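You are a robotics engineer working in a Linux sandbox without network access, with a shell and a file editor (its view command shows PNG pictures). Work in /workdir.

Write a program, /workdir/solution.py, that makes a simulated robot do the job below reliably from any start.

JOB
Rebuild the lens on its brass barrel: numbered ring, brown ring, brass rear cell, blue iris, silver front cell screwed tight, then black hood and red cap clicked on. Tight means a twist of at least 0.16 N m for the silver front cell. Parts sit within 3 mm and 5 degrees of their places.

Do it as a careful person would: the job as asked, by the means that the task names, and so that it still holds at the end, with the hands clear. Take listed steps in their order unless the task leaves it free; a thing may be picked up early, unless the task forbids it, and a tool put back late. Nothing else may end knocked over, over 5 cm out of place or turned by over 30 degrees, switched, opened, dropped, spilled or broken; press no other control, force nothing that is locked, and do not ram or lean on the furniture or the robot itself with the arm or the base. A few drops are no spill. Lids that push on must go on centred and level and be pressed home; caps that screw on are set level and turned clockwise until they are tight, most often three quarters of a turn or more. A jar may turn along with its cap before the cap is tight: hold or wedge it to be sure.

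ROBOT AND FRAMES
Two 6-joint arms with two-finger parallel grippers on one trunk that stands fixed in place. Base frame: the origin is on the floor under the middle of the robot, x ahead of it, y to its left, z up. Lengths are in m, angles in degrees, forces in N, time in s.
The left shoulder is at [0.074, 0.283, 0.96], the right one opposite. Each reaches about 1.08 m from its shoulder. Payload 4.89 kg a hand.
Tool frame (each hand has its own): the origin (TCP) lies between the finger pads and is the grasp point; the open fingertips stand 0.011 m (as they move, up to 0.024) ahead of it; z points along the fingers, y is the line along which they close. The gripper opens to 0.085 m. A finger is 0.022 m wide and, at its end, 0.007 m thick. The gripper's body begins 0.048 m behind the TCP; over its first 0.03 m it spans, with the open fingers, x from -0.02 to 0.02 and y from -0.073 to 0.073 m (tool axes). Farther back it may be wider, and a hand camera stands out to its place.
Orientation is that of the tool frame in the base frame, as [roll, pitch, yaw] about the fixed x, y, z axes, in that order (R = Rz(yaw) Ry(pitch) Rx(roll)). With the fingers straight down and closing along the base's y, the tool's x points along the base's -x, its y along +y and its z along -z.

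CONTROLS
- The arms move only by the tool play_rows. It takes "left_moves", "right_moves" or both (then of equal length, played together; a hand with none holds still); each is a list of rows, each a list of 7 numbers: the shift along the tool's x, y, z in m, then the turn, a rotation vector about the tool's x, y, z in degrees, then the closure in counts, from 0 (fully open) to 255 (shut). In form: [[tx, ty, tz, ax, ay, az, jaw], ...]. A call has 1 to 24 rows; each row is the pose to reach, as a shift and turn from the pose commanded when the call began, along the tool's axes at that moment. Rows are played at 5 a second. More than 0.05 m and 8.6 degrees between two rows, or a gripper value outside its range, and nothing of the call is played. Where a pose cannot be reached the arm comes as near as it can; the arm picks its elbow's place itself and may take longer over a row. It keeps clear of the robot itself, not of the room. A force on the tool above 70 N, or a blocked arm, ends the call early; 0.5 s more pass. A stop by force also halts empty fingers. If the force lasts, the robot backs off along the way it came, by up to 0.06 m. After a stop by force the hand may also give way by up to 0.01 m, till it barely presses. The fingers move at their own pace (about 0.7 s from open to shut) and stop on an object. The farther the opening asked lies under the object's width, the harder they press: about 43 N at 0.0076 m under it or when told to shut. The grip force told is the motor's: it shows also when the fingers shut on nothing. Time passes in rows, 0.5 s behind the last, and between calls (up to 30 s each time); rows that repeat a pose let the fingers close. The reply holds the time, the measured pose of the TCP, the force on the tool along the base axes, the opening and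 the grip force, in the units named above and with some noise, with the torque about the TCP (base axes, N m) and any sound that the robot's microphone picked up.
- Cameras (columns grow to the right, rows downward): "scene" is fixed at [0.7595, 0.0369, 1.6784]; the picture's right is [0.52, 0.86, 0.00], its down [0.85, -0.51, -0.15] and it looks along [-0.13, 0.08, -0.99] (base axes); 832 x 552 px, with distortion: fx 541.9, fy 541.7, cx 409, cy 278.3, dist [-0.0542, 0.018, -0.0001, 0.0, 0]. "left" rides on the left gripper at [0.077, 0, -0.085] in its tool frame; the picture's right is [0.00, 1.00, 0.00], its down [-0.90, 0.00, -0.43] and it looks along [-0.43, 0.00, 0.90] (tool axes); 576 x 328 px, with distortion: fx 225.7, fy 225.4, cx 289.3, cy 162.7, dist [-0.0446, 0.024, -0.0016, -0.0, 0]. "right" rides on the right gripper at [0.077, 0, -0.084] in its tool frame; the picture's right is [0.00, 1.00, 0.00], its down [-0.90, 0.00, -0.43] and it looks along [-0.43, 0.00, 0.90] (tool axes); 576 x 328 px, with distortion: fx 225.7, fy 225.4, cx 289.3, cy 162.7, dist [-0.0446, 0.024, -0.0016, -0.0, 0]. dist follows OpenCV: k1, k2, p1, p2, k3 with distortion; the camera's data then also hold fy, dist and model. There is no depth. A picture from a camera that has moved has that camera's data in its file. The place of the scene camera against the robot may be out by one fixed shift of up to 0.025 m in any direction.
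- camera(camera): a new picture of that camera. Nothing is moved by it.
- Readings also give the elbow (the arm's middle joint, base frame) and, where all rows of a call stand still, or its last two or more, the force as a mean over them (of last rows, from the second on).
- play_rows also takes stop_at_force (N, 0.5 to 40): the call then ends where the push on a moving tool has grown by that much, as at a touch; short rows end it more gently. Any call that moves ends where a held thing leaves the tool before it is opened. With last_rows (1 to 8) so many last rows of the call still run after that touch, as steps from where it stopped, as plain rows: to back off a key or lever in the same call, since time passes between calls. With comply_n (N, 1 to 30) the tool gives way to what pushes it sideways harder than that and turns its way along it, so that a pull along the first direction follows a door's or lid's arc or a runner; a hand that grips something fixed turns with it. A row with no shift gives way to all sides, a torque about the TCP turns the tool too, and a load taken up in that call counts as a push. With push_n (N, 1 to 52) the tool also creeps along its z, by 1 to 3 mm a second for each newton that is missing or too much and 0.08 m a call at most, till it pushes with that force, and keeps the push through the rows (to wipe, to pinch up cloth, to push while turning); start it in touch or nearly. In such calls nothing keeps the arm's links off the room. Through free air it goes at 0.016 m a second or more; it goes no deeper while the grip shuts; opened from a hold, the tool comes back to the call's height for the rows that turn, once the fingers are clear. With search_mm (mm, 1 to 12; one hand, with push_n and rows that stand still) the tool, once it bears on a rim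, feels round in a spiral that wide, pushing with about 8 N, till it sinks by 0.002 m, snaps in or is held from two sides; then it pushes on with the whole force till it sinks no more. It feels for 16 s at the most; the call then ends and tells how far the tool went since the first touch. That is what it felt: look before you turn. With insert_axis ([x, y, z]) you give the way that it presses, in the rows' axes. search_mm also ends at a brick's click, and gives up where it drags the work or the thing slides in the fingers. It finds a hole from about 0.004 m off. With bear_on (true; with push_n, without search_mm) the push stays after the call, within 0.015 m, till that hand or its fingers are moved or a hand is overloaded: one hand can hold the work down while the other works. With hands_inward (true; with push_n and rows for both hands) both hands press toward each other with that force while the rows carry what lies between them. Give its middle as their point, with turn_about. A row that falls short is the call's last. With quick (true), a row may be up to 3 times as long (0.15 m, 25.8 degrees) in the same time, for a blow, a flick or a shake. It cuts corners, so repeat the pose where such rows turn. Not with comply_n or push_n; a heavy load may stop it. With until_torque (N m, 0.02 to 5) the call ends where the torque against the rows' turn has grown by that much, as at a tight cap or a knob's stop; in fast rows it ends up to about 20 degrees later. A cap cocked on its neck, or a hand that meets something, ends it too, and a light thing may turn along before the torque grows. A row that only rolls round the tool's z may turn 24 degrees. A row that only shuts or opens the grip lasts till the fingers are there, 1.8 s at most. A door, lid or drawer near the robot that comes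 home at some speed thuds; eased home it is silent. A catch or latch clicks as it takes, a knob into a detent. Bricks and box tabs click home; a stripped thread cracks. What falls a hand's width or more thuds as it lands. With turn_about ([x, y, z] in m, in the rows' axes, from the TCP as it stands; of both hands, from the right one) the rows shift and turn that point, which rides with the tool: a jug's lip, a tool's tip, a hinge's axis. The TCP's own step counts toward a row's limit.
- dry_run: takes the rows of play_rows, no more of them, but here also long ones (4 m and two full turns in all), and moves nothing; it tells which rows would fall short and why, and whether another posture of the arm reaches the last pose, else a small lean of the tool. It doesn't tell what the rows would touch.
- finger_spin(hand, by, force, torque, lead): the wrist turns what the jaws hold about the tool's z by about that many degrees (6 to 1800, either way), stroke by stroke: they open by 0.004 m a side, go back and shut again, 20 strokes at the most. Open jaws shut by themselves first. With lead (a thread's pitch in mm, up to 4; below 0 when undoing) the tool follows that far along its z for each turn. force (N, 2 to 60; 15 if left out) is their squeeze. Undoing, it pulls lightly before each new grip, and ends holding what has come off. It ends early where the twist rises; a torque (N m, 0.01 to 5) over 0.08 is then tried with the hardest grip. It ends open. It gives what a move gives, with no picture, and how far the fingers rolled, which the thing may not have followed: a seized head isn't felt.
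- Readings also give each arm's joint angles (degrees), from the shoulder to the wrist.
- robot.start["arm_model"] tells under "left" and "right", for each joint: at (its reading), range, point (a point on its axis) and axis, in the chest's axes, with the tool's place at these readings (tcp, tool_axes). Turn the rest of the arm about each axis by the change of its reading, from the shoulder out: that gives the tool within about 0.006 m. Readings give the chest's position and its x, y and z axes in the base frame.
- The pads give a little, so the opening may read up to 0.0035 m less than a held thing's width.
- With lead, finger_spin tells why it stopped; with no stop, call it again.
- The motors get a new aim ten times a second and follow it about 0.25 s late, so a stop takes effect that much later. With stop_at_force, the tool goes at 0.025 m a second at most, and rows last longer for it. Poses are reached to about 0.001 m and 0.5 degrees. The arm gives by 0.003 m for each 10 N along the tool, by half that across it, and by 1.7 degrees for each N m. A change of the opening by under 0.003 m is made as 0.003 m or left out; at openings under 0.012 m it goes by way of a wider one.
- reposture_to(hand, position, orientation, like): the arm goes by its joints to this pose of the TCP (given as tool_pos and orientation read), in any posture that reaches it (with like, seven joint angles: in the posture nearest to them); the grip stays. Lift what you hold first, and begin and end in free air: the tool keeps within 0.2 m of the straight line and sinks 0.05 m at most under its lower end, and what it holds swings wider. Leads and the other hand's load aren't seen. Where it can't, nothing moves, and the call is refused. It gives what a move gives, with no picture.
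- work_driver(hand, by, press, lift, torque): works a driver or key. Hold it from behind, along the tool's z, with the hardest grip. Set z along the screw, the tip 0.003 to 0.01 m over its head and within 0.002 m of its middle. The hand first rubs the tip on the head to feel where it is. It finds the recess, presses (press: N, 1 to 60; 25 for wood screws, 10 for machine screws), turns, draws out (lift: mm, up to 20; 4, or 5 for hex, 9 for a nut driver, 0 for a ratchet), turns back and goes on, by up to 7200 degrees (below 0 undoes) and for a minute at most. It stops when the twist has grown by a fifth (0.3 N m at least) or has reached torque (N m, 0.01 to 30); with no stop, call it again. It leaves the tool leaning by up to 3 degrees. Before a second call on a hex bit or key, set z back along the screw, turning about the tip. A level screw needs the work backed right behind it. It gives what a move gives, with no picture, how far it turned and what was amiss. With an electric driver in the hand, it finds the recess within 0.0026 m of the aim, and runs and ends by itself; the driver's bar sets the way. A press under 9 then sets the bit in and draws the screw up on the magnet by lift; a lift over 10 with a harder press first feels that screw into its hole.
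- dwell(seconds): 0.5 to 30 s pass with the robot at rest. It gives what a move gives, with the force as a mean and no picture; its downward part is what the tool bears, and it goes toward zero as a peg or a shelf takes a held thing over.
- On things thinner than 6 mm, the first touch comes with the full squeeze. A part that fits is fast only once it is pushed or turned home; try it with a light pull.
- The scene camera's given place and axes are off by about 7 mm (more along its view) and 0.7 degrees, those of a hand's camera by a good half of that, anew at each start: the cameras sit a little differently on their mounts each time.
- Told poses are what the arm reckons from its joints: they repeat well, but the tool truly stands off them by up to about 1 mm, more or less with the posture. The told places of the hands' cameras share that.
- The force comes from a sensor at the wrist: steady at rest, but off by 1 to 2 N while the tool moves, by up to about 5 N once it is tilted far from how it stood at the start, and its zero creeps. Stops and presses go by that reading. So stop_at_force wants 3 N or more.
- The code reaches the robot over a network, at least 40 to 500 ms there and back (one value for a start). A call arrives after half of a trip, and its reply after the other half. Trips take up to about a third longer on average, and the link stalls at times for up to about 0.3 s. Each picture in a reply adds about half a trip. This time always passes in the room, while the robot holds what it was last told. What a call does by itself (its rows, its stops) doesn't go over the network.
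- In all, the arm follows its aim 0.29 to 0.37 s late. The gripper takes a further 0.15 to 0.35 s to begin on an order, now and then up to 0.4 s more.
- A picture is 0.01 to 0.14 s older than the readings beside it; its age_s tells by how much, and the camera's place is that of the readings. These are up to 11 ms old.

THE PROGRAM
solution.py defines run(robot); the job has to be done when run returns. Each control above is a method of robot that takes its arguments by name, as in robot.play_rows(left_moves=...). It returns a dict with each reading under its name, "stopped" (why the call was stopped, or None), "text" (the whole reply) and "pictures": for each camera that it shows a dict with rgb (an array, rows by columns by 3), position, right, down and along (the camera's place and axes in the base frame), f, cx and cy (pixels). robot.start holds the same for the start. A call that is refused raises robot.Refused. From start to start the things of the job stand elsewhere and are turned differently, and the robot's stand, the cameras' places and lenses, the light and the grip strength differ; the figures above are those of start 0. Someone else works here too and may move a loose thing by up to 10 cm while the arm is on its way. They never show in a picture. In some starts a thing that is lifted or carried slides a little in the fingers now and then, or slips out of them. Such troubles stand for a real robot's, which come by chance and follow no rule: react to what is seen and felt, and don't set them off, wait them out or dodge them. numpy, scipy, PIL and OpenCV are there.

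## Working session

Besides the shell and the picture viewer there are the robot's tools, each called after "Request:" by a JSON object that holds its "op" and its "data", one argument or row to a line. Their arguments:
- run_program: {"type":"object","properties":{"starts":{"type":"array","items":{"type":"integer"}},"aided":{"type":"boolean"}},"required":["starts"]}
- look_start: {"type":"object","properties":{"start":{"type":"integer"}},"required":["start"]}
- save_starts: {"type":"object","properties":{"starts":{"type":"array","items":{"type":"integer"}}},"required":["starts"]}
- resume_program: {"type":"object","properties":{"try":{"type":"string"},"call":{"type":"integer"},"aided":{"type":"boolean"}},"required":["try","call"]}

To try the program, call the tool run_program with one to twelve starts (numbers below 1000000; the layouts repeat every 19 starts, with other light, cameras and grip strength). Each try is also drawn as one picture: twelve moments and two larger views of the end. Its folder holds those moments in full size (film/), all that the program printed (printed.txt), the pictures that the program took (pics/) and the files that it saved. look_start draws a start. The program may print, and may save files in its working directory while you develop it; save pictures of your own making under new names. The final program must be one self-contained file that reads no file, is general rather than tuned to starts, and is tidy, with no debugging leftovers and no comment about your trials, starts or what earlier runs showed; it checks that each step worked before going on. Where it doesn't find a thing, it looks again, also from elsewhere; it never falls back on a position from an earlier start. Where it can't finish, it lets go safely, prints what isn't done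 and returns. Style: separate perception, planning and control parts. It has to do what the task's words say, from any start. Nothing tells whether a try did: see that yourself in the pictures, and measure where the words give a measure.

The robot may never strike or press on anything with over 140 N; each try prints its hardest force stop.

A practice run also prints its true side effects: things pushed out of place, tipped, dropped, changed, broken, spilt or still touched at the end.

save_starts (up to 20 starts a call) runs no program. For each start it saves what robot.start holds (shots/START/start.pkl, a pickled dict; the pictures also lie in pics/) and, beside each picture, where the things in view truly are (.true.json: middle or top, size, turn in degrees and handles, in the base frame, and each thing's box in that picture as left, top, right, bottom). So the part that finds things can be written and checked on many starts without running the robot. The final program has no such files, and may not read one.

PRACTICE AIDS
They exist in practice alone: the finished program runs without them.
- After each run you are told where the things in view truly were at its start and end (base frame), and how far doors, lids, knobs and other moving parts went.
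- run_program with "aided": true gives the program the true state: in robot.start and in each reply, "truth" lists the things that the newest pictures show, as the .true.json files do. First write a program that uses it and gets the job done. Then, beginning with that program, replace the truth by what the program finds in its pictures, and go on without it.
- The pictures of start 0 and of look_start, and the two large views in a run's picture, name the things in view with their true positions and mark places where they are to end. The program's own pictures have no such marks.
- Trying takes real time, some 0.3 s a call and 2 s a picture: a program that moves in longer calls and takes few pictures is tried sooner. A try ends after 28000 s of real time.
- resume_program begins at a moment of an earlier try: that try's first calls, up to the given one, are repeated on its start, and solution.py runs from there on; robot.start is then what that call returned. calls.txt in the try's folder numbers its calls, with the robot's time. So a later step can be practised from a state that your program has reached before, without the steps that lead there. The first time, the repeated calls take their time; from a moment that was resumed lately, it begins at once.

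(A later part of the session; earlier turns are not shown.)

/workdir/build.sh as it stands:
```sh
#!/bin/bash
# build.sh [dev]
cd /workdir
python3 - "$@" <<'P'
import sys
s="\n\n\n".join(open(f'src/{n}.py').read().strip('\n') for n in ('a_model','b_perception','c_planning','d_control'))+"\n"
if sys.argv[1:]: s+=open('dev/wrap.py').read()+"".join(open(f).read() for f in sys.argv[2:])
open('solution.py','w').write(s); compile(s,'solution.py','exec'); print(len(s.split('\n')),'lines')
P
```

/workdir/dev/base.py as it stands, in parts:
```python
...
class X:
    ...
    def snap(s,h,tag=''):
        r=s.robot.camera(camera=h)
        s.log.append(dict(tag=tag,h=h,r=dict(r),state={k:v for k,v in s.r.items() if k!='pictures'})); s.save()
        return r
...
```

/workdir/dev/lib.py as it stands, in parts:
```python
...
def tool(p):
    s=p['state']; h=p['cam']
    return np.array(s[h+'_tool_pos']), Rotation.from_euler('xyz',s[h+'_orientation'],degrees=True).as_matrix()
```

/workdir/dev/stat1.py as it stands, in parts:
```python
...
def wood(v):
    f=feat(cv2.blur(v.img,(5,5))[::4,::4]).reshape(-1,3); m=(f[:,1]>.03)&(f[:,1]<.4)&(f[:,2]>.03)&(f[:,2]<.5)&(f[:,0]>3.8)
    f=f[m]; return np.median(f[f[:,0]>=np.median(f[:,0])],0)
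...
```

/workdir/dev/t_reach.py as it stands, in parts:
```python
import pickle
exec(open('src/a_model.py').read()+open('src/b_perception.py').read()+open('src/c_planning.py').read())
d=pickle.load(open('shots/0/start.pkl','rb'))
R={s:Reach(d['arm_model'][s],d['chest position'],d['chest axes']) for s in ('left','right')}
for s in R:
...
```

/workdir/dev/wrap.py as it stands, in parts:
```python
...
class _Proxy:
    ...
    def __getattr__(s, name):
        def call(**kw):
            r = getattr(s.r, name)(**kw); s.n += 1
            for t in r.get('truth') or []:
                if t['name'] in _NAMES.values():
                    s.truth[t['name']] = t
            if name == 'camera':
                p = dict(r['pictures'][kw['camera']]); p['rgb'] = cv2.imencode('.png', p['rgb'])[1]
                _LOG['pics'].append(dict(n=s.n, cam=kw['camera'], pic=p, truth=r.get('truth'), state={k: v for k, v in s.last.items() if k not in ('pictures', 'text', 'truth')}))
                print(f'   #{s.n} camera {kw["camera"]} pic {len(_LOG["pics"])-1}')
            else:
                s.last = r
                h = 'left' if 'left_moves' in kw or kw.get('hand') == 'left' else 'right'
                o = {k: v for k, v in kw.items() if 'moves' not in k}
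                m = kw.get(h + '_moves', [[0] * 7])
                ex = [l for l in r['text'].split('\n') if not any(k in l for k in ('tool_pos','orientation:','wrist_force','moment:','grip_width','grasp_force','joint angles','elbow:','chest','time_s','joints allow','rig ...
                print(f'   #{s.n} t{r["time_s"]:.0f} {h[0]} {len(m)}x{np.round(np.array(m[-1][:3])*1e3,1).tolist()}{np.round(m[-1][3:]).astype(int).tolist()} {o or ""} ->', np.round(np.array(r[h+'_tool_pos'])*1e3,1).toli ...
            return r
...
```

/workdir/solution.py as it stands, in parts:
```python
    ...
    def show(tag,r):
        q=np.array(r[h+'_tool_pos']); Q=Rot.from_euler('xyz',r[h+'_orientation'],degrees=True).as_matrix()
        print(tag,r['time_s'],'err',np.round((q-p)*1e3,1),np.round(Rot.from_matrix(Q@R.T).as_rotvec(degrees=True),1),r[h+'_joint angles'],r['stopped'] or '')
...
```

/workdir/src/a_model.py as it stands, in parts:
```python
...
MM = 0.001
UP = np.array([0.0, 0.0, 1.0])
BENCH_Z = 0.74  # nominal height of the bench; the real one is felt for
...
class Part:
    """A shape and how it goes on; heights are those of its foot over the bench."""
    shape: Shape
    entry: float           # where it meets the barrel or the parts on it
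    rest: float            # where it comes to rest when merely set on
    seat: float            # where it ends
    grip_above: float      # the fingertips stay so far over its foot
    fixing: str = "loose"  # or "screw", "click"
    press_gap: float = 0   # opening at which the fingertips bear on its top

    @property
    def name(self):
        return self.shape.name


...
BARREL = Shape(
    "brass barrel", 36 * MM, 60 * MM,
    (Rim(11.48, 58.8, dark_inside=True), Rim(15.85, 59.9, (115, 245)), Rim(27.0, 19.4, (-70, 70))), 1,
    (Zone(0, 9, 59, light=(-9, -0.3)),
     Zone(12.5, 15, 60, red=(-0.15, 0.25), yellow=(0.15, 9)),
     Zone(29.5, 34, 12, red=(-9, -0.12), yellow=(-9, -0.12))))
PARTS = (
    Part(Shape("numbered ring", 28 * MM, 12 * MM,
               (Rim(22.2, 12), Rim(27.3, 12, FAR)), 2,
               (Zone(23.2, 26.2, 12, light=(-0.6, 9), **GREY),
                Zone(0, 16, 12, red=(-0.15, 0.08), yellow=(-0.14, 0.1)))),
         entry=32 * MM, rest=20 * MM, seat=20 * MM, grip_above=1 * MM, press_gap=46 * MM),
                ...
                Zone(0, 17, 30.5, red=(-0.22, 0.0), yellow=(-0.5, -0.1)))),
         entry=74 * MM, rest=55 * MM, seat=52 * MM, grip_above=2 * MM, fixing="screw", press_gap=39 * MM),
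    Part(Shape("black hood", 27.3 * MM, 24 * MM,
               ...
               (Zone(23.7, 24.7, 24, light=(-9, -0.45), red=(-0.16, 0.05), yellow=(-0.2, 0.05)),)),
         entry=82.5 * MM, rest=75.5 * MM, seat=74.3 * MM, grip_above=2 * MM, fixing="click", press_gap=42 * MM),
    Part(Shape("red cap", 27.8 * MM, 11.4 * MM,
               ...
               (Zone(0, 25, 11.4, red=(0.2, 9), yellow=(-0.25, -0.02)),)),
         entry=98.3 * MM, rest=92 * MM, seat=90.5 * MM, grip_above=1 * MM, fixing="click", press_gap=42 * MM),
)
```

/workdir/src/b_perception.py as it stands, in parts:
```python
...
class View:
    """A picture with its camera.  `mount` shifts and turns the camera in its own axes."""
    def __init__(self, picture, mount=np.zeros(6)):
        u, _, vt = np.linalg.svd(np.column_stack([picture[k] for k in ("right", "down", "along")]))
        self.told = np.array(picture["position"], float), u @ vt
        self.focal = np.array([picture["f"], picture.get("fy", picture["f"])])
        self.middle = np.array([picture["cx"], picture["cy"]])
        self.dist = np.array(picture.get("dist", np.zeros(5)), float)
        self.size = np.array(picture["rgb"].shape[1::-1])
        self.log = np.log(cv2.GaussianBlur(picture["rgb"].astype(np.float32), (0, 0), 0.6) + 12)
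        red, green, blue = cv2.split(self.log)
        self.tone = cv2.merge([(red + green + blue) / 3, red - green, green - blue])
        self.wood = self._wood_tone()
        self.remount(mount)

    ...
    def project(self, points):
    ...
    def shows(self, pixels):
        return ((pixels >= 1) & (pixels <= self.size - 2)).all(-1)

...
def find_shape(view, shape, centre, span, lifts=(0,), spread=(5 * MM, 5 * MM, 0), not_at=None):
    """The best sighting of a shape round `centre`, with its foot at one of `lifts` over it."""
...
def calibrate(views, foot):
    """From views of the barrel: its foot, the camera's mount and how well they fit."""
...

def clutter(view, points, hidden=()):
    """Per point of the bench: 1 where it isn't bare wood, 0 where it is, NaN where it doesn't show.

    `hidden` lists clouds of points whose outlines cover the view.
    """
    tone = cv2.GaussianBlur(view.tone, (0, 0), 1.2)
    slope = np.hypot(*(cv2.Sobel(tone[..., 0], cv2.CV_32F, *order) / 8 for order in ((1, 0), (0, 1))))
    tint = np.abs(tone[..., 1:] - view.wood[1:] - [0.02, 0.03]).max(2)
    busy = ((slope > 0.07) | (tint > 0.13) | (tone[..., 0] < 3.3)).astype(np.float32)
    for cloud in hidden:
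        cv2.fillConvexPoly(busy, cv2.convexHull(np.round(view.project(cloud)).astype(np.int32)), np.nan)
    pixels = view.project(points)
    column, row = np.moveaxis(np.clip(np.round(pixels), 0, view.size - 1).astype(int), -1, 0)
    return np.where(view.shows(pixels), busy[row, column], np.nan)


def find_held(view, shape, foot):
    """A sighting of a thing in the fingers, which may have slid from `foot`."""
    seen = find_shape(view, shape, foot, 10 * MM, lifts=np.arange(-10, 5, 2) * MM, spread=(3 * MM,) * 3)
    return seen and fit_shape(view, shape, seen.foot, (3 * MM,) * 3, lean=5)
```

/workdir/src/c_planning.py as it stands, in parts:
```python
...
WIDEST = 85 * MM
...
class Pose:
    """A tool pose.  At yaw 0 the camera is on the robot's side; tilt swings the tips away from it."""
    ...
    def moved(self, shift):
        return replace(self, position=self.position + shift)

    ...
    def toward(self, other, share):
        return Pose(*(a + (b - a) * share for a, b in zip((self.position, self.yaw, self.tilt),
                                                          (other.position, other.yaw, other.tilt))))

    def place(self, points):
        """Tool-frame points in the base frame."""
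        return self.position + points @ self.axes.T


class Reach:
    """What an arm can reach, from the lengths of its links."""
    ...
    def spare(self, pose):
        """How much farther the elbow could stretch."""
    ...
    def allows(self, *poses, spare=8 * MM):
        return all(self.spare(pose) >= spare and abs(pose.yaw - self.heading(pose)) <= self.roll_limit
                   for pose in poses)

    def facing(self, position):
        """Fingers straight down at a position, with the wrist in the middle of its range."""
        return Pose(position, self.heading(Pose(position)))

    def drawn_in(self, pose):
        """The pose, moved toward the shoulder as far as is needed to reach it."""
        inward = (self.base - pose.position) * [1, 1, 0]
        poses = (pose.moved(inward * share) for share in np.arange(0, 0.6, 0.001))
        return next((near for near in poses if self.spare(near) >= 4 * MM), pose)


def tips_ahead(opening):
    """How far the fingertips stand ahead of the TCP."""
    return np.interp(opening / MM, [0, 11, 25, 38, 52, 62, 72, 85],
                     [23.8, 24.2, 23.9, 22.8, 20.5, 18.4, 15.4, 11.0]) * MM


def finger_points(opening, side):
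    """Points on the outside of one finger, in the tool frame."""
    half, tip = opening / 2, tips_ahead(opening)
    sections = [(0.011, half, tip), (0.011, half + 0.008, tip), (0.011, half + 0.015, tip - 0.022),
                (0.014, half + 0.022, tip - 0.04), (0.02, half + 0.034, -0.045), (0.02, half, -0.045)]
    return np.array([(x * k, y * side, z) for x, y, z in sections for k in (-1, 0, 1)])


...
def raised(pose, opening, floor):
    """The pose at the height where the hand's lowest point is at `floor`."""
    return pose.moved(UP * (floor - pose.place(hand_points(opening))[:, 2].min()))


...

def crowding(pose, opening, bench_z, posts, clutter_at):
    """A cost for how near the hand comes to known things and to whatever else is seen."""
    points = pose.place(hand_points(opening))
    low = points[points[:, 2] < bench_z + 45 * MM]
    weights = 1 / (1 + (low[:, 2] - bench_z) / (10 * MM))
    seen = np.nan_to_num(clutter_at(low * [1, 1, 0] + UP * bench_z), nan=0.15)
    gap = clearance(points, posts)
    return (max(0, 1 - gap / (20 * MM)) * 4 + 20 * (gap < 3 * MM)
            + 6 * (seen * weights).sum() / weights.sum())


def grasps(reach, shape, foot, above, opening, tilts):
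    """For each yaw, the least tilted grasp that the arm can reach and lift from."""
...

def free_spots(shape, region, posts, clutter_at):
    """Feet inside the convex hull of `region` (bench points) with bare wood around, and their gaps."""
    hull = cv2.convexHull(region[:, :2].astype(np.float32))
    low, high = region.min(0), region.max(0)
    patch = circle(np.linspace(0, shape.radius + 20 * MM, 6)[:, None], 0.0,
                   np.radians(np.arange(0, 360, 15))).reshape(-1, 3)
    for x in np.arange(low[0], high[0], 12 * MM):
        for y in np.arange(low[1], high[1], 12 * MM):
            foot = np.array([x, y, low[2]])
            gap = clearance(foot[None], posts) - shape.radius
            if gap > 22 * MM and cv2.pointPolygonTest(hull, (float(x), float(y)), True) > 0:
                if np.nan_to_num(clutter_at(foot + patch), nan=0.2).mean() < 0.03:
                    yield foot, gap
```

Request:
{"op": "run_program", "data": {
  "starts": [0],
  "aided": true
}}

```text
start 0: the program ran to its end; ended at 88 s after 50 calls; force stops 0; side effects: none; picture: runs/011_start0/film.png
truly, at the start (base frame, m): numbered aperture ring middle [0.711, 0.03, 0.746], turned -18.0 degrees; brown focus ring middle [0.872, 0.069, 0.75], turned -27.0 degrees; brass rear cell middle [0.898, -0.02, 0.749], turned -135.0 degrees; blue iris middle [0.546, 0.147, 0.747], turned -65.0 degrees; silver front cell middle [0.643, 0.249, 0.755], turned -147.0 degrees; short black hood middle [0.802, -0.058, 0.752], turned -38.0 degrees; red slip cap middle [0.745, 0.222, 0.746], turned -57.0 degrees; drying dish middle [0.799, 0.333, 0.761], turned -45.0 degrees; silica gel jar lid middle [0.926, 0.474, 0.84], turned -30.0 degrees; silica gel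 jar middle [0.926, 0.474, 0.792], turned -30.0 degrees
truly, at the end (base frame, m): numbered aperture ring middle [0.711, 0.03, 0.746], turned -18.0 degrees; brown focus ring middle [0.872, 0.069, 0.75], turned -27.0 degrees; brass rear cell middle [0.898, -0.02, 0.749], turned -135.0 degrees; blue iris middle [0.546, 0.147, 0.747], turned -65.0 degrees; silver front cell middle [0.643, 0.249, 0.755], turned -147.0 degrees; short black hood middle [0.802, -0.058, 0.752], turned -38.0 degrees; red slip cap middle [0.745, 0.222, 0.746], turned -57.0 degrees; lens cloth middle [0.967, 0.186, 0.743], its own corners [[0.841, 0.173, 0.744], [0.979, 0.061, 0.743], [1.092, 0.199, 0.745], [0.953, 0.313, 0.743]], 100% lying open; drying dish middle [0.799, 0.333, 0.761], turned -45.0 degrees; lens cleaner pump head middle [1.117, 0.312, 0.875], slid to -0.0 (shut 0.0, open 0.005); silica gel jar lid middle [0.926, 0.474, 0.84], turned -30.0 degrees; lens cleaner spray middle [1.117, 0.312, 0.801], turned -45.0 degrees; silica gel jar middle [0.926, 0.474, 0.792], turned -30.0 degrees; dust brush middle [1.11, -0.049, 0.756], turned -33.0 degrees
truly, parts that move: lens cleaner pump head slides from 0 (shut) to 5 (open) mm: -0 at the start, -0 to -0 on the way, -0 at the end
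r [-0.1 -0.3 -0.4] [-0.  -0.   0.1] [13.0, 44.9, 0.0, 63.4, 108.3, 90.0, 13.0] 
go [  0.   0. -20.] n20 {} 42.2 err [-0.1 -0.5 -0.2] [-0.  -0.   0.1] [13.0, 45.9, 0.0, 64.6, 110.6, 90.0, 13.0] 
go [  0.   0. -20.] n20 {'stop_at_force': 5} 47.2 err [ 0.2 -0.6  0.3] [-0.  -0.   0.1] [13.0, 47.0, 0.0, 65.7, 112.7, 90.0, 13.1] 
go [ 0.  0. 40.] n3 {} 48.8 err [-0.  -0.3  0.2] [-0.  -0.   0.1] [13.0, 44.9, 0.0, 63.3, 108.2, 90.0, 13.0] 
go [ 6.2 -6.4 24. ] n4 {} 50.6 err [-0.3 -0.5 -0.1] [-0.  -0.   0.1] [13.3, 45.1, 0.0, 59.4, 104.5, 90.0, 13.4] 
go [ -3.8   4.  -20. ] n4 {} 52.4 err [-0.5 -0.1  0. ] [-0.  -0.   0.1] [13.1, 45.1, 0.0, 62.4, 107.5, 90.0, 13.2] 
go [  0.   0. -10.] n10 {} 55.4 err [-0.3 -0.3  0.1] [-0.  -0.   0.1] [13.1, 45.6, 0.0, 63.0, 108.6, 90.0, 13.2] 
go [19.2  3.1 30. ] n4 {} 57.2 err [-0.2 -0.3  0. ] [-0.  -0.   0.1] [12.6, 46.9, 0.0, 56.2, 103.0, 90.0, 12.6] 
go [-19.2  -3.1 -20. ] n4 {} 59.0 err [ 0.4 -0.1  0. ] [-0.  -0.   0.1] [13.1, 45.2, 0.0, 62.2, 107.5, 90.0, 13.1] 
go [  0.   0. -10.] n10 {} 62.0 err [ 0.3  0.2 -0.3] [-0.  -0.   0.1] [13.1, 45.7, 0.0, 62.9, 108.6, 90.0, 13.1] 
go [-16.1  10.8  30. ] n4 {} 63.8 err [-0.3 -0.   0. ] [-0.  -0.   0.1] [12.5, 41.5, 0.0, 65.8, 107.3, 90.0, 12.6] 
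go [ 16.1 -10.8 -20. ] n4 {} 65.6 err [ 0.4 -0.3 -0.2] [-0.  -0.   0.1] [13.1, 45.3, 0.0, 62.2, 107.4, 90.0, 13.1] 
go [  0.   0. -10.] n10 {} 68.6 err [ 0.1 -0.3 -0.1] [-0.  -0.   0.1] [13.1, 45.7, 0.0, 62.9, 108.6, 90.0, 13.2] 
go [39.1 28.4 30. ] n4 {} 70.4 err [-0.4  0.5  0.2] [-0.  -0.   0.1] [10.4, 48.4, 0.0, 53.4, 101.8, 90.0, 10.5] 
go [-39.1 -28.4 -20. ] n4 {} 72.2 err [-0.1 -0.2  0. ] [-0.  -0.   0.1] [13.1, 45.2, 0.0, 62.3, 107.5, 90.0, 13.2] 
go [  0.   0. -10.] n10 {} 75.2 err [-0.2 -0.3 -0.1] [-0.  -0.   0.1] [13.1, 45.6, 0.0, 63.0, 108.6, 90.0, 13.2] 
go [-21.1 -38.   30. ] n4 {} 77.0 err [-0.1  0.1  0.3] [-0.  -0.   0.1] [16.2, 43.8, 0.0, 61.7, 105.5, 90.0, 16.3] 
go [ 21.1  38.  -20. ] n4 {} 78.7 err [-0.1 -0.4  0.1] [-0.  -0.   0.1] [13.1, 45.2, 0.0, 62.2, 107.4, 90.0, 13.2] 
go [  0.   0. -10.] n10 {} 81.7 err [ 0.2 -0.1  0. ] [-0.  -0.   0.1] [13.1, 45.7, 0.0, 62.9, 108.6, 90.0, 13.1] 
go [-18.7   1.2  30. ] n4 {} 83.5 err [0.2 0.3 0.2] [-0.  -0.   0.1] [13.3, 41.7, 0.0, 65.3, 107.1, 90.0, 13.4] 
go [ 18.7  -1.2 -20. ] n4 {} 85.3 err [ 0.1 -0.5 -0.3] [-0.  -0.   0.1] [13.1, 45.2, 0.0, 62.2, 107.4, 90.0, 13.2] 
go [  0.   0. -10.] n10 {} 88.3 err [ 0.1 -0.1  0.4] [-0.  -0.   0.1] [13.1, 45.7, 0.0, 62.9, 108.6, 90.0, 13.2]
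```

```bash
cd /workdir; head -32 runs/011_start0/printed.txt
```

```text
go [ 137.8 -231.1 -158.2] n12 {} 3.4 err [-0.3 -0.4 -0.2] [-0.  -0.   0.1] [13.1, 45.2, 0.0, 62.3, 107.4, 90.0, 13.2] 
dwell 4.7 err [-0.3 -0.1  0.1] [-0.  -0.   0.1] [13.1, 45.1, 0.0, 62.3, 107.5, 90.0, 13.1] 
dwell 6.0 err [-0.3 -0.1  0. ] [-0.  -0.   0.1] [13.1, 45.1, 0.0, 62.3, 107.5, 90.0, 13.1] 
dwell 7.2 err [-0.3 -0.1  0. ] [-0.  -0.   0.1] [13.1, 45.1, 0.0, 62.3, 107.5, 90.0, 13.1] 
dwell 8.5 err [-0.3 -0.1  0. ] [-0.  -0.   0.1] [13.1, 45.1, 0.0, 62.3, 107.5, 90.0, 13.1] 
dwell 9.8 err [-0.3 -0.1  0. ] [-0.  -0.   0.1] [13.1, 45.1, 0.0, 62.3, 107.5, 90.0, 13.1] 
go [0. 0. 0.] n1 {} 11.0 err [-0.3 -0.1  0. ] [-0.  -0.   0.1] [13.1, 45.1, 0.0, 62.3, 107.5, 90.0, 13.1] 
go [0. 0. 0.] n1 {} 12.2 err [-0.3 -0.1  0. ] [-0.  -0.   0.1] [13.1, 45.1, 0.0, 62.3, 107.5, 90.0, 13.1] 
go [0. 0. 0.] n1 {} 13.4 err [-0.3 -0.1  0. ] [-0.  -0.   0.1] [13.1, 45.1, 0.0, 62.3, 107.5, 90.0, 13.1] 
go [0.  0.3 0. ] n1 {} 14.6 err [-0.3 -0.4  0. ] [-0.  -0.   0.1] [13.1, 45.1, 0.0, 62.3, 107.5, 90.0, 13.1] 
go [0.  0.3 0. ] n1 {} 15.8 err [0.2 0.  0. ] [-0.  -0.   0.1] [13.0, 45.2, 0.0, 62.3, 107.5, 90.0, 13.1] 
go [0.  0.3 0. ] n1 {} 17.0 err [ 0.1 -0.3  0.1] [-0.  -0.   0.1] [13.0, 45.1, 0.0, 62.3, 107.5, 90.0, 13.1] 
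go [0.  0.3 0. ] n1 {} 18.2 err [0.7 0.1 0.1] [-0.  -0.   0.1] [13.0, 45.2, 0.0, 62.3, 107.5, 90.0, 13.0] 
go [0.  0.3 0. ] n1 {} 19.4 err [ 0.6 -0.2  0.1] [-0.  -0.   0.1] [13.0, 45.2, 0.0, 62.3, 107.5, 90.0, 13.0] 
go [0.  0.3 0. ] n1 {} 20.5 err [ 0.6 -0.5  0.1] [-0.  -0.   0.1] [13.0, 45.2, 0.0, 62.3, 107.5, 90.0, 13.0] 
go [0.  0.3 0. ] n1 {} 21.7 err [-0.3 -0.1  0.2] [-0.  -0.   0.1] [12.9, 45.0, 0.0, 62.5, 107.6, 90.0, 13.0] 
go [0.  0.3 0. ] n1 {} 22.9 err [0.2 0.3 0. ] [-0.  -0.   0.1] [12.9, 45.0, 0.0, 62.5, 107.6, 90.0, 12.9] 
go [-0.3  0.   0. ] n1 {} 24.1 err [0.5 0.3 0. ] [-0.  -0.   0.1] [12.9, 45.0, 0.0, 62.5, 107.6, 90.0, 12.9] 
go [-0.3  0.   0. ] n1 {} 25.3 err [0.8 0.3 0. ] [-0.  -0.   0.1] [12.9, 45.0, 0.0, 62.5, 107.6, 90.0, 12.9] 
go [-0.3  0.   0. ] n1 {} 26.5 err [-0.2  0.4  0.1] [-0.  -0.   0.1] [12.9, 44.9, 0.0, 62.8, 107.7, 90.0, 13.0] 
go [-0.3  0.   0. ] n1 {} 27.7 err [0.1 0.3 0. ] [-0.  -0.   0.1] [12.9, 44.9, 0.0, 62.8, 107.7, 90.0, 13.0] 
go [-0.3  0.   0. ] n1 {} 28.9 err [0.4 0.3 0. ] [-0.  -0.   0.1] [12.9, 44.9, 0.0, 62.8, 107.7, 90.0, 13.0] 
go [-0.3  0.   0. ] n1 {} 30.1 err [0.7 0.3 0. ] [-0.  -0.   0.1] [12.9, 44.9, 0.0, 62.8, 107.7, 90.0, 13.0] 
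go [-0.3  0.   0. ] n1 {} 31.3 err [-0.3 -0.2  0.2] [-0.  -0.   0.1] [13.0, 44.7, 0.0, 63.1, 107.8, 90.0, 13.0] 
go [-0.3  0.   0. ] n1 {} 32.5 err [-0.  -0.1  0.1] [-0.  -0.   0.1] [12.9, 44.7, 0.0, 63.1, 107.8, 90.0, 13.0] 
go [ 0.  0. -1.] n1 {} 33.7 err [-0.2 -0.1 -0.1] [-0.  -0.   0.1] [13.0, 44.8, 0.0, 63.2, 107.9, 90.0, 13.0] 
go [ 0.  0. -1.] n1 {} 34.9 err [-0.  -0.1 -0.2] [-0.  -0.   0.1] [13.0, 44.8, 0.0, 63.2, 108.1, 90.0, 13.0] 
go [ 0.  0. -1.] n1 {} 36.1 err [-0.  -0.3  0. ] [-0.  -0.   0.1] [13.0, 44.9, 0.0, 63.3, 108.2, 90.0, 13.0] 
go [ 0.  0. -1.] n1 {} 37.2 err [-0.1 -0.3 -0.4] [-0.  -0.   0.1] [13.0, 44.9, 0.0, 63.4, 108.3, 90.0, 13.0] 
go [  0.   0. -20.] n20 {} 42.2 err [-0.1 -0.5 -0.2] [-0.  -0.   0.1] [13.0, 45.9, 0.0, 64.6, 110.6, 90.0, 13.0] 
go [  0.   0. -20.] n20 {'stop_at_force': 5} 47.2 err [ 0.2 -0.6  0.3] [-0.  -0.   0.1] [13.0, 47.0, 0.0, 65.7, 112.7, 90.0, 13.1] 
go [ 0.  0. 40.] n3 {} 48.8 err [-0.  -0.3  0.2] [-0.  -0.   0.1] [13.0, 44.9, 0.0, 63.3, 108.2, 90.0, 13.0] 
```

```bash
cd /workdir && python3 - <<'E'
s=open('src/a_model.py').read()
s=s.replace('''    fixing: str = "loose"  # or "screw", "click"
    press_gap: float = 0   # opening at which the fingertips bear on its top
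''','''    feel_gap: float        # opening at which the fingertips bear on its top
    fixing: str = "loose"  # or "screw", "click"
    ledge: tuple = ()      # for a click: the height on it where shut fingers push, and their gap
''')
s=s.replace('fixing="screw", press_gap=39 * MM','feel_gap=39 * MM, fixing="screw"')
s=s.replace('grip_above=2 * MM, fixing="click", press_gap=42 * MM','grip_above=2 * MM, feel_gap=42 * MM,\n         fixing="click", ledge=(17 * MM, 50 * MM)')
s=s.replace('grip_above=1 * MM, fixing="click", press_gap=42 * MM','grip_above=1 * MM, feel_gap=42 * MM,\n         fixing="click", ledge=(11.4 * MM, 0)')
s=s.replace('press_gap','feel_gap')
open('src/a_model.py','w').write(s)

s=open('src/b_perception.py').read()
old=s[s.index("def clutter(view"):s.index("def find_held")]
new='''class Clutter:
    """Where a view shows something else than bare wood; `hidden` is a cloud of points that covers it."""

    def __init__(self, view, hidden):
        tone = cv2.GaussianBlur(view.tone, (0, 0), 1.2)
        slope = np.hypot(*(cv2.Sobel(tone[..., 0], cv2.CV_32F, *order) / 8 for order in ((1, 0), (0, 1))))
        tint = np.abs(tone[..., 1:] - view.wood[1:] - [0.02, 0.03]).max(2)
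        self.view = view
        self.busy = ((slope > 0.07) | (tint > 0.13) | (tone[..., 0] < 3.3)).astype(np.float32)
        cv2.fillConvexPoly(self.busy, cv2.convexHull(np.round(view.project(hidden)).astype(np.int32)), np.nan)

    def at(self, points):
        """Per point of the bench: 1 if it is taken, 0 if it is free, NaN if it doesn't show."""
        pixels = self.view.project(points)
        column, row = np.clip(np.round(pixels), 0, self.view.size - 1).astype(int).T
        return np.where(self.view.shows(pixels), self.busy[row, column], np.nan)


'''
s=s.replace(old,new)
open('src/b_perception.py','w').write(s)

s=open('src/c_planning.py').read()
s=s.replace("def crowding(pose, opening, bench_z, posts, clutter_at):","def crowding(pose, opening, bench_z, posts, clutter):")
s=s.replace("seen = np.nan_to_num(clutter_at(low * [1, 1, 0] + UP * bench_z), nan=0.15)","seen = np.nan_to_num(clutter.at(low * [1, 1, 0] + UP * bench_z), nan=0.15) if clutter else 0")
s=s.replace("def free_spots(shape, region, posts, clutter_at):","def free_spots(shape, region, posts, clutter):")
s=s.replace("clutter_at(foot + patch)","clutter.at(foot + patch)")
open('src/c_planning.py','w').write(s)
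E
cat > src/d_control.py <<'E'
# ---------------------------------------------------------------------------
# Control: one arm
# ---------------------------------------------------------------------------

class Trouble(Exception):
    """A step did not work out."""


class Arm:
    """An arm with its gripper and camera."""

    SHUT = 255

    def __init__(self, robot, side):
        start = robot.start
        self.robot, self.side, self.reply = robot, side, start
        self.reach = Reach(start["arm_model"][side], start["chest position"], start["chest axes"])
        self.aim = self.position, self.rotation  # the commanded pose, from which rows count
        self.jaw = 0
        self.lens = None          # the camera's told offset from the TCP, in its own axes
        self.mount = np.zeros(6)  # and how it truly sits
        self.barrel = None        # the barrel's foot as this arm measures it, if it reaches it

    def read(self, name):
        return np.array(self.reply[f"{self.side}_{name}"], float)

    @property
    def opening(self):
        return float(self.read("grip_width"))

    @property
    def position(self):
        return self.read("tool_pos")

    @property
    def rotation(self):
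        return Rotation.from_euler("xyz", self.read("orientation"), degrees=True)

    @property
    def pose(self):
        axes = self.rotation.as_matrix()
        pose = Pose(self.position, np.degrees(np.arctan2(-axes[0, 1], axes[1, 1])),
                    -np.degrees(np.arcsin(axes[2, 0])))
        heading = self.reach.heading(pose)
        return replace(pose, yaw=heading + (pose.yaw - heading + 180) % 360 - 180)

    def look(self):
        """A view whose camera is placed by the tool's reading."""
        picture = self.robot.camera(camera=self.side)["pictures"][self.side]
        axes = np.column_stack([picture[key] for key in ("right", "down", "along")])
        if self.lens is None:
            self.lens = (picture["position"] - self.position) @ axes
        return View({**picture, "position": self.position + axes @ self.lens}, self.mount)

    def play(self, aims, **options):
        """Play positions and rotations as rows; gives why the call was stopped, or None."""
        origin, back = self.aim[0], self.aim[1].inv()
        rows = [[*back.apply(position - origin).tolist(), *(back * rotation).as_rotvec(degrees=True).tolist(), self.jaw]
                for position, rotation in aims]
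        try:
            self.reply = self.robot.play_rows(**{f"{self.side}_moves": rows}, **options)
        except self.robot.Refused as refusal:
            raise Trouble(f"a move was refused: {refusal}") from None
        self.aim = (self.position, self.rotation) if self.reply["stopped"] else aims[-1]
        return self.reply["stopped"]

    def stay(self, rows=2, **options):
        return self.play([self.aim] * rows, **options)

    def move(self, target, step=30 * MM, turn=7, **options):
        """Go straight to a pose in rows of at most `step` and `turn`; gives why it stopped, or None."""
        start = self.pose
        count = int(max(np.linalg.norm(target.position - start.position) / step,
                        (abs(target.yaw - start.yaw) + abs(target.tilt - start.tilt)) / turn)) + 1
        poses = [self.reach.drawn_in(start.toward(target, k / count)) for k in range(1, count + 1)]
        aims = [(pose.position, Rotation.from_matrix(pose.axes)) for pose in poses + poses[-1:]]
        per_call = min(24, int(170 / turn))
        for first in range(0, len(aims), per_call):
            if self.play(aims[first:first + per_call], **options):
                return self.reply["stopped"]
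        return None

    def go(self, target, **options):
        """A move through free air, where the readings also tell how far the aim has drifted."""
        stopped = self.move(target, **options)
        if stopped:
            raise Trouble(stopped)
        position, rotation = self.aim
        drift = self.position - position
        share = 1 if np.linalg.norm(drift) > 1.2 * MM else 0.3
        twist = Rotation.from_rotvec(share * (self.rotation * rotation.inv()).as_rotvec())
        self.aim = position + share * drift, twist * rotation

    def approach(self, target):
        self.go(target, step=5 * MM, stop_at_force=6)

    def touches(self, target):
        """Creep toward a pose; tells whether something was met on the way."""
        return bool(self.move(target, step=1.2 * MM, stop_at_force=4))

    def rise(self, floor):
        above = raised(self.pose, self.opening, floor)
        if above.position[2] > self.position[2] + 2 * MM:
            self.go(above)

    def travel(self, target, floor, opening=None):
        """Go over a pose, with the hand's lowest point no lower than `floor`; set the opening on the way."""
        self.rise(floor)
        if opening is not None:
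            self.jaw = jaw_for(opening)
        self.go(raised(target, opening or self.opening, floor))

    def open_to(self, opening):
        self.jaw = jaw_for(opening)
        self.stay()

    def holds(self, shape):
        return self.jaw == self.SHUT and abs(self.opening - 2 * shape.radius) < 4 * MM

    def over_barrel(self, height, opening):
        """The pose on the barrel's axis with the fingertips at a height over its foot."""
        return self.reach.facing(self.barrel + UP * (height + tips_ahead(opening)))

    def push(self, forces):
        """Press along the tool, harder and harder until it snaps, and ease off; tells whether it snapped."""
        snapped = False
        for force in forces:
            stopped = self.stay(8, push_n=force)
            snapped = "snap" in str(self.reply.get("heard"))
            if snapped or stopped:
                break
        self.stay(8, push_n=2)
        self.aim = self.position, self.aim[1]
        return snapped


def jaw_for(opening):
    return int(np.clip(round((85.6 * MM - opening) / (0.3355 * MM)), 0, Arm.SHUT))


# ---------------------------------------------------------------------------
# Control: the job
# ---------------------------------------------------------------------------

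BENCH_MIDDLE = np.array([0.75, 0.0, BENCH_Z])
GRIP_MARGIN = 13 * MM
TIGHT = 0.27  # N m, well over what the job asks
TRIES = 7


class Job:
    """The state of the work and its steps."""

    def __init__(self, robot):
        self.robot = robot
        self.arms = [Arm(robot, "left"), Arm(robot, "right")]
        self.arm = None              # the one at work; the other is parked
        self.barrel = BENCH_MIDDLE
        self.stack = BARREL.height   # height of the barrel with what is on it
        self.scene_error = np.zeros(3)
        self.places = {}             # where the parts that lie on the bench were last seen
        self.known_bench = []        # all places where something has stood
        self.bumps = []              # posts where a finger met something unseen
        self.hold = np.zeros(3)      # the foot of the held part, in the tool frame
        self.on_barrel = False       # whether the part in work is thought to be there

    @property
    def floor(self):
        """The height above which the hand may travel."""
        return self.barrel[2] + self.stack + 30 * MM

    # -- getting ready ------------------------------------------------------

    def park(self, arm):
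        arm.rise(self.floor + 30 * MM)
        arm.go(arm.reach.facing(arm.reach.base + [0.45, 0, 0.12]), step=40 * MM)

    def use(self, arm):
        if self.arm not in (None, arm):
            self.park(self.arm)
        self.arm = arm
        return arm

    def scene_view(self):
        if self.arm:
            self.park(self.arm)
        view = View(self.robot.camera(camera="scene")["pictures"]["scene"])
        view.position = view.position - self.scene_error
        return view

    def survey(self):
        """Find the barrel and, roughly, the parts."""
        for arm in self.arms:
            self.park(arm)
        view = self.scene_view()
        seen = find_shape(view, BARREL, BENCH_MIDDLE, 0.5)
        if not seen:
            raise Trouble("the barrel was not found")
        self.barrel = seen.foot
        for arm in sorted(self.arms, key=lambda arm: arm.reach.spare(arm.reach.facing(self.barrel))):
            self.gauge(self.use(arm))
        self.scene_error = (seen.foot - self.barrel) * [1, 1, 0]
        view.position = view.position - self.scene_error
        for part in PARTS:
            seen = find_shape(view, part.shape, self.barrel, 0.45, not_at=self.barrel)
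            if seen:
                self.note(part, seen.foot)

    def gauge(self, arm):
        """Measure the barrel's place and the camera's mount against each other."""
        arm.travel(arm.reach.facing(self.barrel), self.floor + 30 * MM, WIDEST)
        seen = find_shape(arm.look(), BARREL, self.barrel, 80 * MM, spread=(5 * MM,) * 3)
        if not seen:
            raise Trouble("the hand camera does not show the barrel")
        foot = np.array([*seen.foot[:2], self.barrel[2]])
        views = []
        for height, side, turn in ((90, 50, 100), (15, 0, 100), (15, 0, -100), (90, -50, -100), (90, 0, 0), (15, 0, 0)):
            pose = arm.reach.facing(foot + UP * (self.stack + height * MM + tips_ahead(WIDEST)))
            pose = replace(pose, yaw=pose.yaw + turn)
            arm.go(pose.moved(pose.axes[:, 1] * side * MM))
            views.append(arm.look())
        foot, mount, match = calibrate(views, foot)
        if match > 0.5 and arm.reach.allows(arm.reach.facing(foot + UP * 0.15), spare=12 * MM):
            arm.barrel = foot
            top = self.feel_top(22 * MM, BARREL.height, 15 * MM)
            foot, mount, match = calibrate(views, foot + UP * (top - BARREL.height))
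            arm.barrel = foot
        if match < 0.5:
            raise Trouble("the barrel could not be measured")
        self.barrel, arm.mount = foot, mount

    def feel_top(self, gap, height, leeway):
        """Lower the fingertips on the stack; gives where they bear, or None if not near `height`."""
        arm = self.arm
        arm.travel(arm.over_barrel(height, gap), arm.barrel[2] + max(height, self.stack) + leeway, gap)
        if not (arm.move(arm.over_barrel(height + 4 * MM, gap), step=2.5 * MM, stop_at_force=4)
                or arm.touches(arm.over_barrel(height - leeway, gap))):
            return None
        top = arm.position[2] - tips_ahead(arm.opening) - arm.barrel[2]
        return top

    # -- finding and taking a part ------------------------------------------

    def note(self, part, foot):
        self.places[part] = foot
        self.known_bench.append(foot)

    def posts(self, part):
        """What stands in the way of taking a part, as rows of x, y, radius and top."""
        x, y, z = self.barrel
        others = [(*foot[:2], other.shape.radius, foot[2] + other.shape.height)
                  for other, foot in self.places.items() if other is not part]
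        return np.array([(x, y, 28 * MM, z + self.stack), (x, y, 38 * MM, z + 12 * MM), *others, *self.bumps])

    def plan_grasp(self, part, foot, clutter=None):
        """The best arm and grasp: upright by an arm that can fit the part, else any."""
        opening = 2 * part.shape.radius + GRIP_MARGIN
        posts = self.posts(part)

        def cost(option):
            arm, pose = option
            return (crowding(pose, opening, foot[2], posts, clutter) + 0.05 * abs(pose.tilt)
                    + 0.002 * abs(pose.yaw - arm.reach.heading(pose)) + (arm is not self.arm))

        fitters = [arm for arm in self.arms if arm.barrel is not None]
        for arms, tilts in ((fitters, (0,)), (self.arms, range(0, 51, 5))):
            options = [(arm, pose) for arm in arms
                       for pose in grasps(arm.reach, part.shape, foot, part.grip_above, opening, tilts)]
            if options:
                return min(options, key=cost)
        raise Trouble("it is out of reach")

    def plan_spot(self, part, clutter):
        """A free spot from which an arm can take the part upright and fit it."""
        spots = [(min(gap, 45 * MM) - 0.1 * np.linalg.norm(spot - self.places[part]), spot)
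                 for spot, gap in free_spots(part.shape, np.array(self.known_bench), self.posts(part), clutter)
                 if any(arm.barrel is not None and arm.reach.allows(arm.reach.facing(spot + UP * 0.07), spare=20 * MM)
                        for arm in self.arms)]
        if not spots:
            raise Trouble("there is no free spot for it")
        return max(spots, key=lambda option: option[0])[1]

    def hints(self, part):
        """Places worth a look, the likeliest first."""
        if part in self.places:
            yield self.places[part]
        seen = find_shape(self.scene_view(), part.shape, self.barrel, 0.45, not_at=self.barrel)
        if seen:
            yield seen.foot

    def look_at(self, part, hint, extra):
        arm, grasp = self.plan_grasp(part, hint)
        self.use(arm).travel(grasp, self.floor + extra, WIDEST)
        view = arm.look()
        return find_shape(view, part.shape, np.array([*hint[:2], self.barrel[2]]), 0.14, not_at=self.barrel), view

    def locate(self, part):
        """Note where the part stands; gives what else is seen around it."""
        for hint in self.hints(part):
            for extra in (20 * MM, 150 * MM):
                seen, view = self.look_at(part, hint, extra)
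                if seen and np.linalg.norm(seen.foot - hint) > 30 * MM:
                    seen, view = self.look_at(part, seen.foot, 20 * MM)
                if seen:
                    self.note(part, seen.foot)
                    return Clutter(view, column(part.shape, seen.foot))
        raise Trouble("it was not found")

    def pick(self, part, grasp):
        """Grip the part where it stands on the bench, after a last look from close by."""
        arm, shape, foot = self.arm, part.shape, self.places[part]
        arm.travel(grasp, self.floor, 2 * shape.radius + GRIP_MARGIN)
        arm.approach(grasp.moved(UP * 35 * MM))
        seen = find_shape(arm.look(), shape, foot, 10 * MM)
        if not seen:
            raise Trouble("it is no longer where it was seen")
        self.places[part] = seen.foot
        grasp = grasp.moved(seen.foot - foot)
        if np.linalg.norm(seen.foot - foot) > 2 * MM:
            arm.approach(grasp.moved(UP * 35 * MM))
        if arm.move(grasp, step=3 * MM, stop_at_force=5):
            tips = [arm.pose.place(finger_points(arm.opening, side))[:6].mean(0) for side in (1, -1)]
            self.bumps += [(x, y, 5 * MM, z) for x, y, z in tips]
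            raise Trouble("a finger met something")
        self.grip(part, seen.foot)

    def grip(self, part, foot):
        arm = self.arm
        arm.open_to(0)
        if not arm.holds(part.shape):
            raise Trouble("the fingers did not close on it")
        self.hold = arm.rotation.inv().apply(foot - arm.position) * [1, 0, 1]

    def put_down(self, part, spot):
        """Carry the held part to a spot on the bench and let go."""
        arm = self.arm
        pose = arm.pose
        pose = replace(pose, position=spot - pose.axes @ self.hold)
        arm.travel(pose, self.floor)
        if not arm.move(pose.moved(UP * 10 * MM), step=4 * MM, stop_at_force=4):
            arm.touches(pose.moved(UP * -3 * MM))
        arm.open_to(2 * part.shape.radius + GRIP_MARGIN)
        self.note(part, spot)

    def take(self, part):
        """End with the part in the upright fingers of an arm that reaches the barrel."""
        for _ in range(3):
            clutter = self.locate(part)
            arm, grasp = self.plan_grasp(part, self.places[part], clutter)
            self.use(arm)
            if arm.barrel is not None and not grasp.tilt:
                return self.pick(part, grasp)
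            spot = self.plan_spot(part, clutter)
            self.pick(part, grasp)
            self.put_down(part, spot)
        raise Trouble("it could not be brought within reach")

    # -- fitting a part -----------------------------------------------------

    def check_hold(self, part):
        """See whether the part has slid in the fingers, and allow for that."""
        arm = self.arm
        if not arm.holds(part.shape):
            raise Trouble("it slipped out of the fingers")
        view, foot = arm.look(), arm.position + arm.rotation.apply(self.hold)
        seen = find_held(view, part.shape, foot)
        if seen and has_slid(view, foot, seen.foot):
            self.hold = arm.rotation.inv().apply(seen.foot - arm.position) * [1, 0, 1]

    def set_on(self, part):
        """Carry the held part over the barrel, lower it to where it rests and let go."""
        arm = self.arm
        upright = arm.reach.facing(arm.barrel)

        def with_foot_at(height):
            return upright.moved(UP * height - upright.axes @ self.hold)

        def is_down():
            return arm.position[2] < with_foot_at(part.rest + 2.5 * MM).position[2]

        for _ in range(3):
            arm.travel(upright, self.floor)
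            self.check_hold(part)
            if not arm.move(with_foot_at(self.stack + 8 * MM), step=4 * MM, stop_at_force=4):
                arm.touches(with_foot_at(part.rest - 4 * MM))
            if not is_down():
                arm.stay(4, push_n=8, search_mm=3)
            if not is_down():
                self.check_hold(part)
            if is_down():
                arm.open_to(2 * part.shape.radius + GRIP_MARGIN)
                self.places.pop(part, None)
                self.on_barrel = True
                return
        raise Trouble("it does not go on")

    def gap_to_seat(self, part):
        """How far over its seat the part is felt to stand."""
        top = part.seat + part.shape.height
        felt = self.feel_top(part.feel_gap, top, 8 * MM)
        if felt is None or felt < top - 2 * MM:
            self.on_barrel = False
            raise Trouble("it is not on the barrel")
        return felt - top

    def tighten(self, grip_pose):
        """With the hardest grip, turn on by small steps; tells whether the twist has reached its mark."""
        arm = self.arm
        arm.open_to(arm.opening + GRIP_MARGIN)
        arm.go(grip_pose, turn=20)
        idle = arm.read("moment")[2]
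        arm.open_to(0)
        for turned in np.arange(1.5, 46, 1.5):
            arm.move(replace(grip_pose, yaw=grip_pose.yaw - turned))
            if arm.read("moment")[2] - idle >= TIGHT:
                return True
        return False

    def screw(self, part):
        """Turn the part clockwise, stroke by stroke, until it is tight."""
        arm, width = self.arm, 2 * part.shape.radius
        middle = arm.over_barrel(part.rest + 5 * MM, width)
        first, last = (replace(middle, yaw=middle.yaw + turn) for turn in (155, -155))
        arm.open_to(width + GRIP_MARGIN)
        arm.go(middle)
        for _ in range(10):
            arm.go(first, turn=20)
            idle = arm.read("moment")[2]
            arm.open_to(width - 4.5 * MM)
            stiff = arm.move(last, turn=10, push_n=4, until_torque=0.1) or arm.read("moment")[2] - idle > 0.12
            tight = stiff and self.tighten(middle)
            arm.open_to(width + GRIP_MARGIN)
            if tight:
                return
        raise Trouble("it did not come tight")

    def click(self, part):
        """Press the part home; tells whether it was heard to snap."""
        arm = self.arm
        height, gap = part.ledge
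        pose = arm.over_barrel(part.rest + height + 1.5 * MM, gap)
        arm.travel(pose, arm.barrel[2] + part.rest + part.shape.height + 8 * MM, gap + GRIP_MARGIN if gap else 0)
        arm.approach(pose)
        arm.open_to(0)
        snapped = arm.push((20, 30, 40, 52))
        if gap:
            arm.open_to(gap + GRIP_MARGIN)
        return snapped

    def fit(self, part):
        """One attempt at a part, from where things stand."""
        if not self.on_barrel:
            self.take(part)
            self.set_on(part)
        limit = 1.5 * MM
        if part.fixing == "screw":
            self.screw(part)
        if part.fixing == "click" and not self.click(part):
            limit = 0.5 * MM
        gap = self.gap_to_seat(part)
        if gap > limit:
            raise Trouble(f"it stands {gap / MM:.1f} mm over its seat")
        self.stack = max(self.stack, part.seat + part.shape.height)
        self.on_barrel, self.bumps = False, []

    def recover(self, part):
        """Leave the hand empty and clear."""
        arm = self.arm
        if arm.holds(part.shape) and not self.on_barrel:
            self.put_down(part, self.places[part])
        elif arm.jaw == Arm.SHUT and arm.opening < 5 * MM and not self.on_barrel:
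            self.places[part] = np.array([*arm.position[:2], self.barrel[2]])
        else:
            arm.open_to(min(WIDEST, max(arm.opening, 2 * part.shape.radius + GRIP_MARGIN)))
        arm.rise(self.floor)

    def run(self):
        """Gives the parts that could not be fitted."""
        self.survey()
        for index, part in enumerate(PARTS):
            for _ in range(3):
                try:
                    self.fit(part)
                    break
                except Trouble as trouble:
                    print(f"{part.name}: {trouble}")
                    self.recover(part)
            else:
                return PARTS[index:]
        return ()


def run(robot):
    job = Job(robot)
    left = job.run()
    job.park(job.arm)
    print("Not done: " + ", ".join(part.name for part in left) if left else "The lens is rebuilt.")
E
cat >> src/b_perception.py <<'E'
def has_slid(view, foot, seen_foot):
    """Whether two places differ by more than a view's doubt, which is greatest along its ray."""
    ray = (foot - view.position) / np.linalg.norm(foot - view.position)
    shift = seen_foot - foot
    return np.hypot(np.linalg.norm(np.cross(shift, ray)), 0.3 * shift @ ray) > 1.3 * MM
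E
./build.sh dev
```

```text
1091 lines
```

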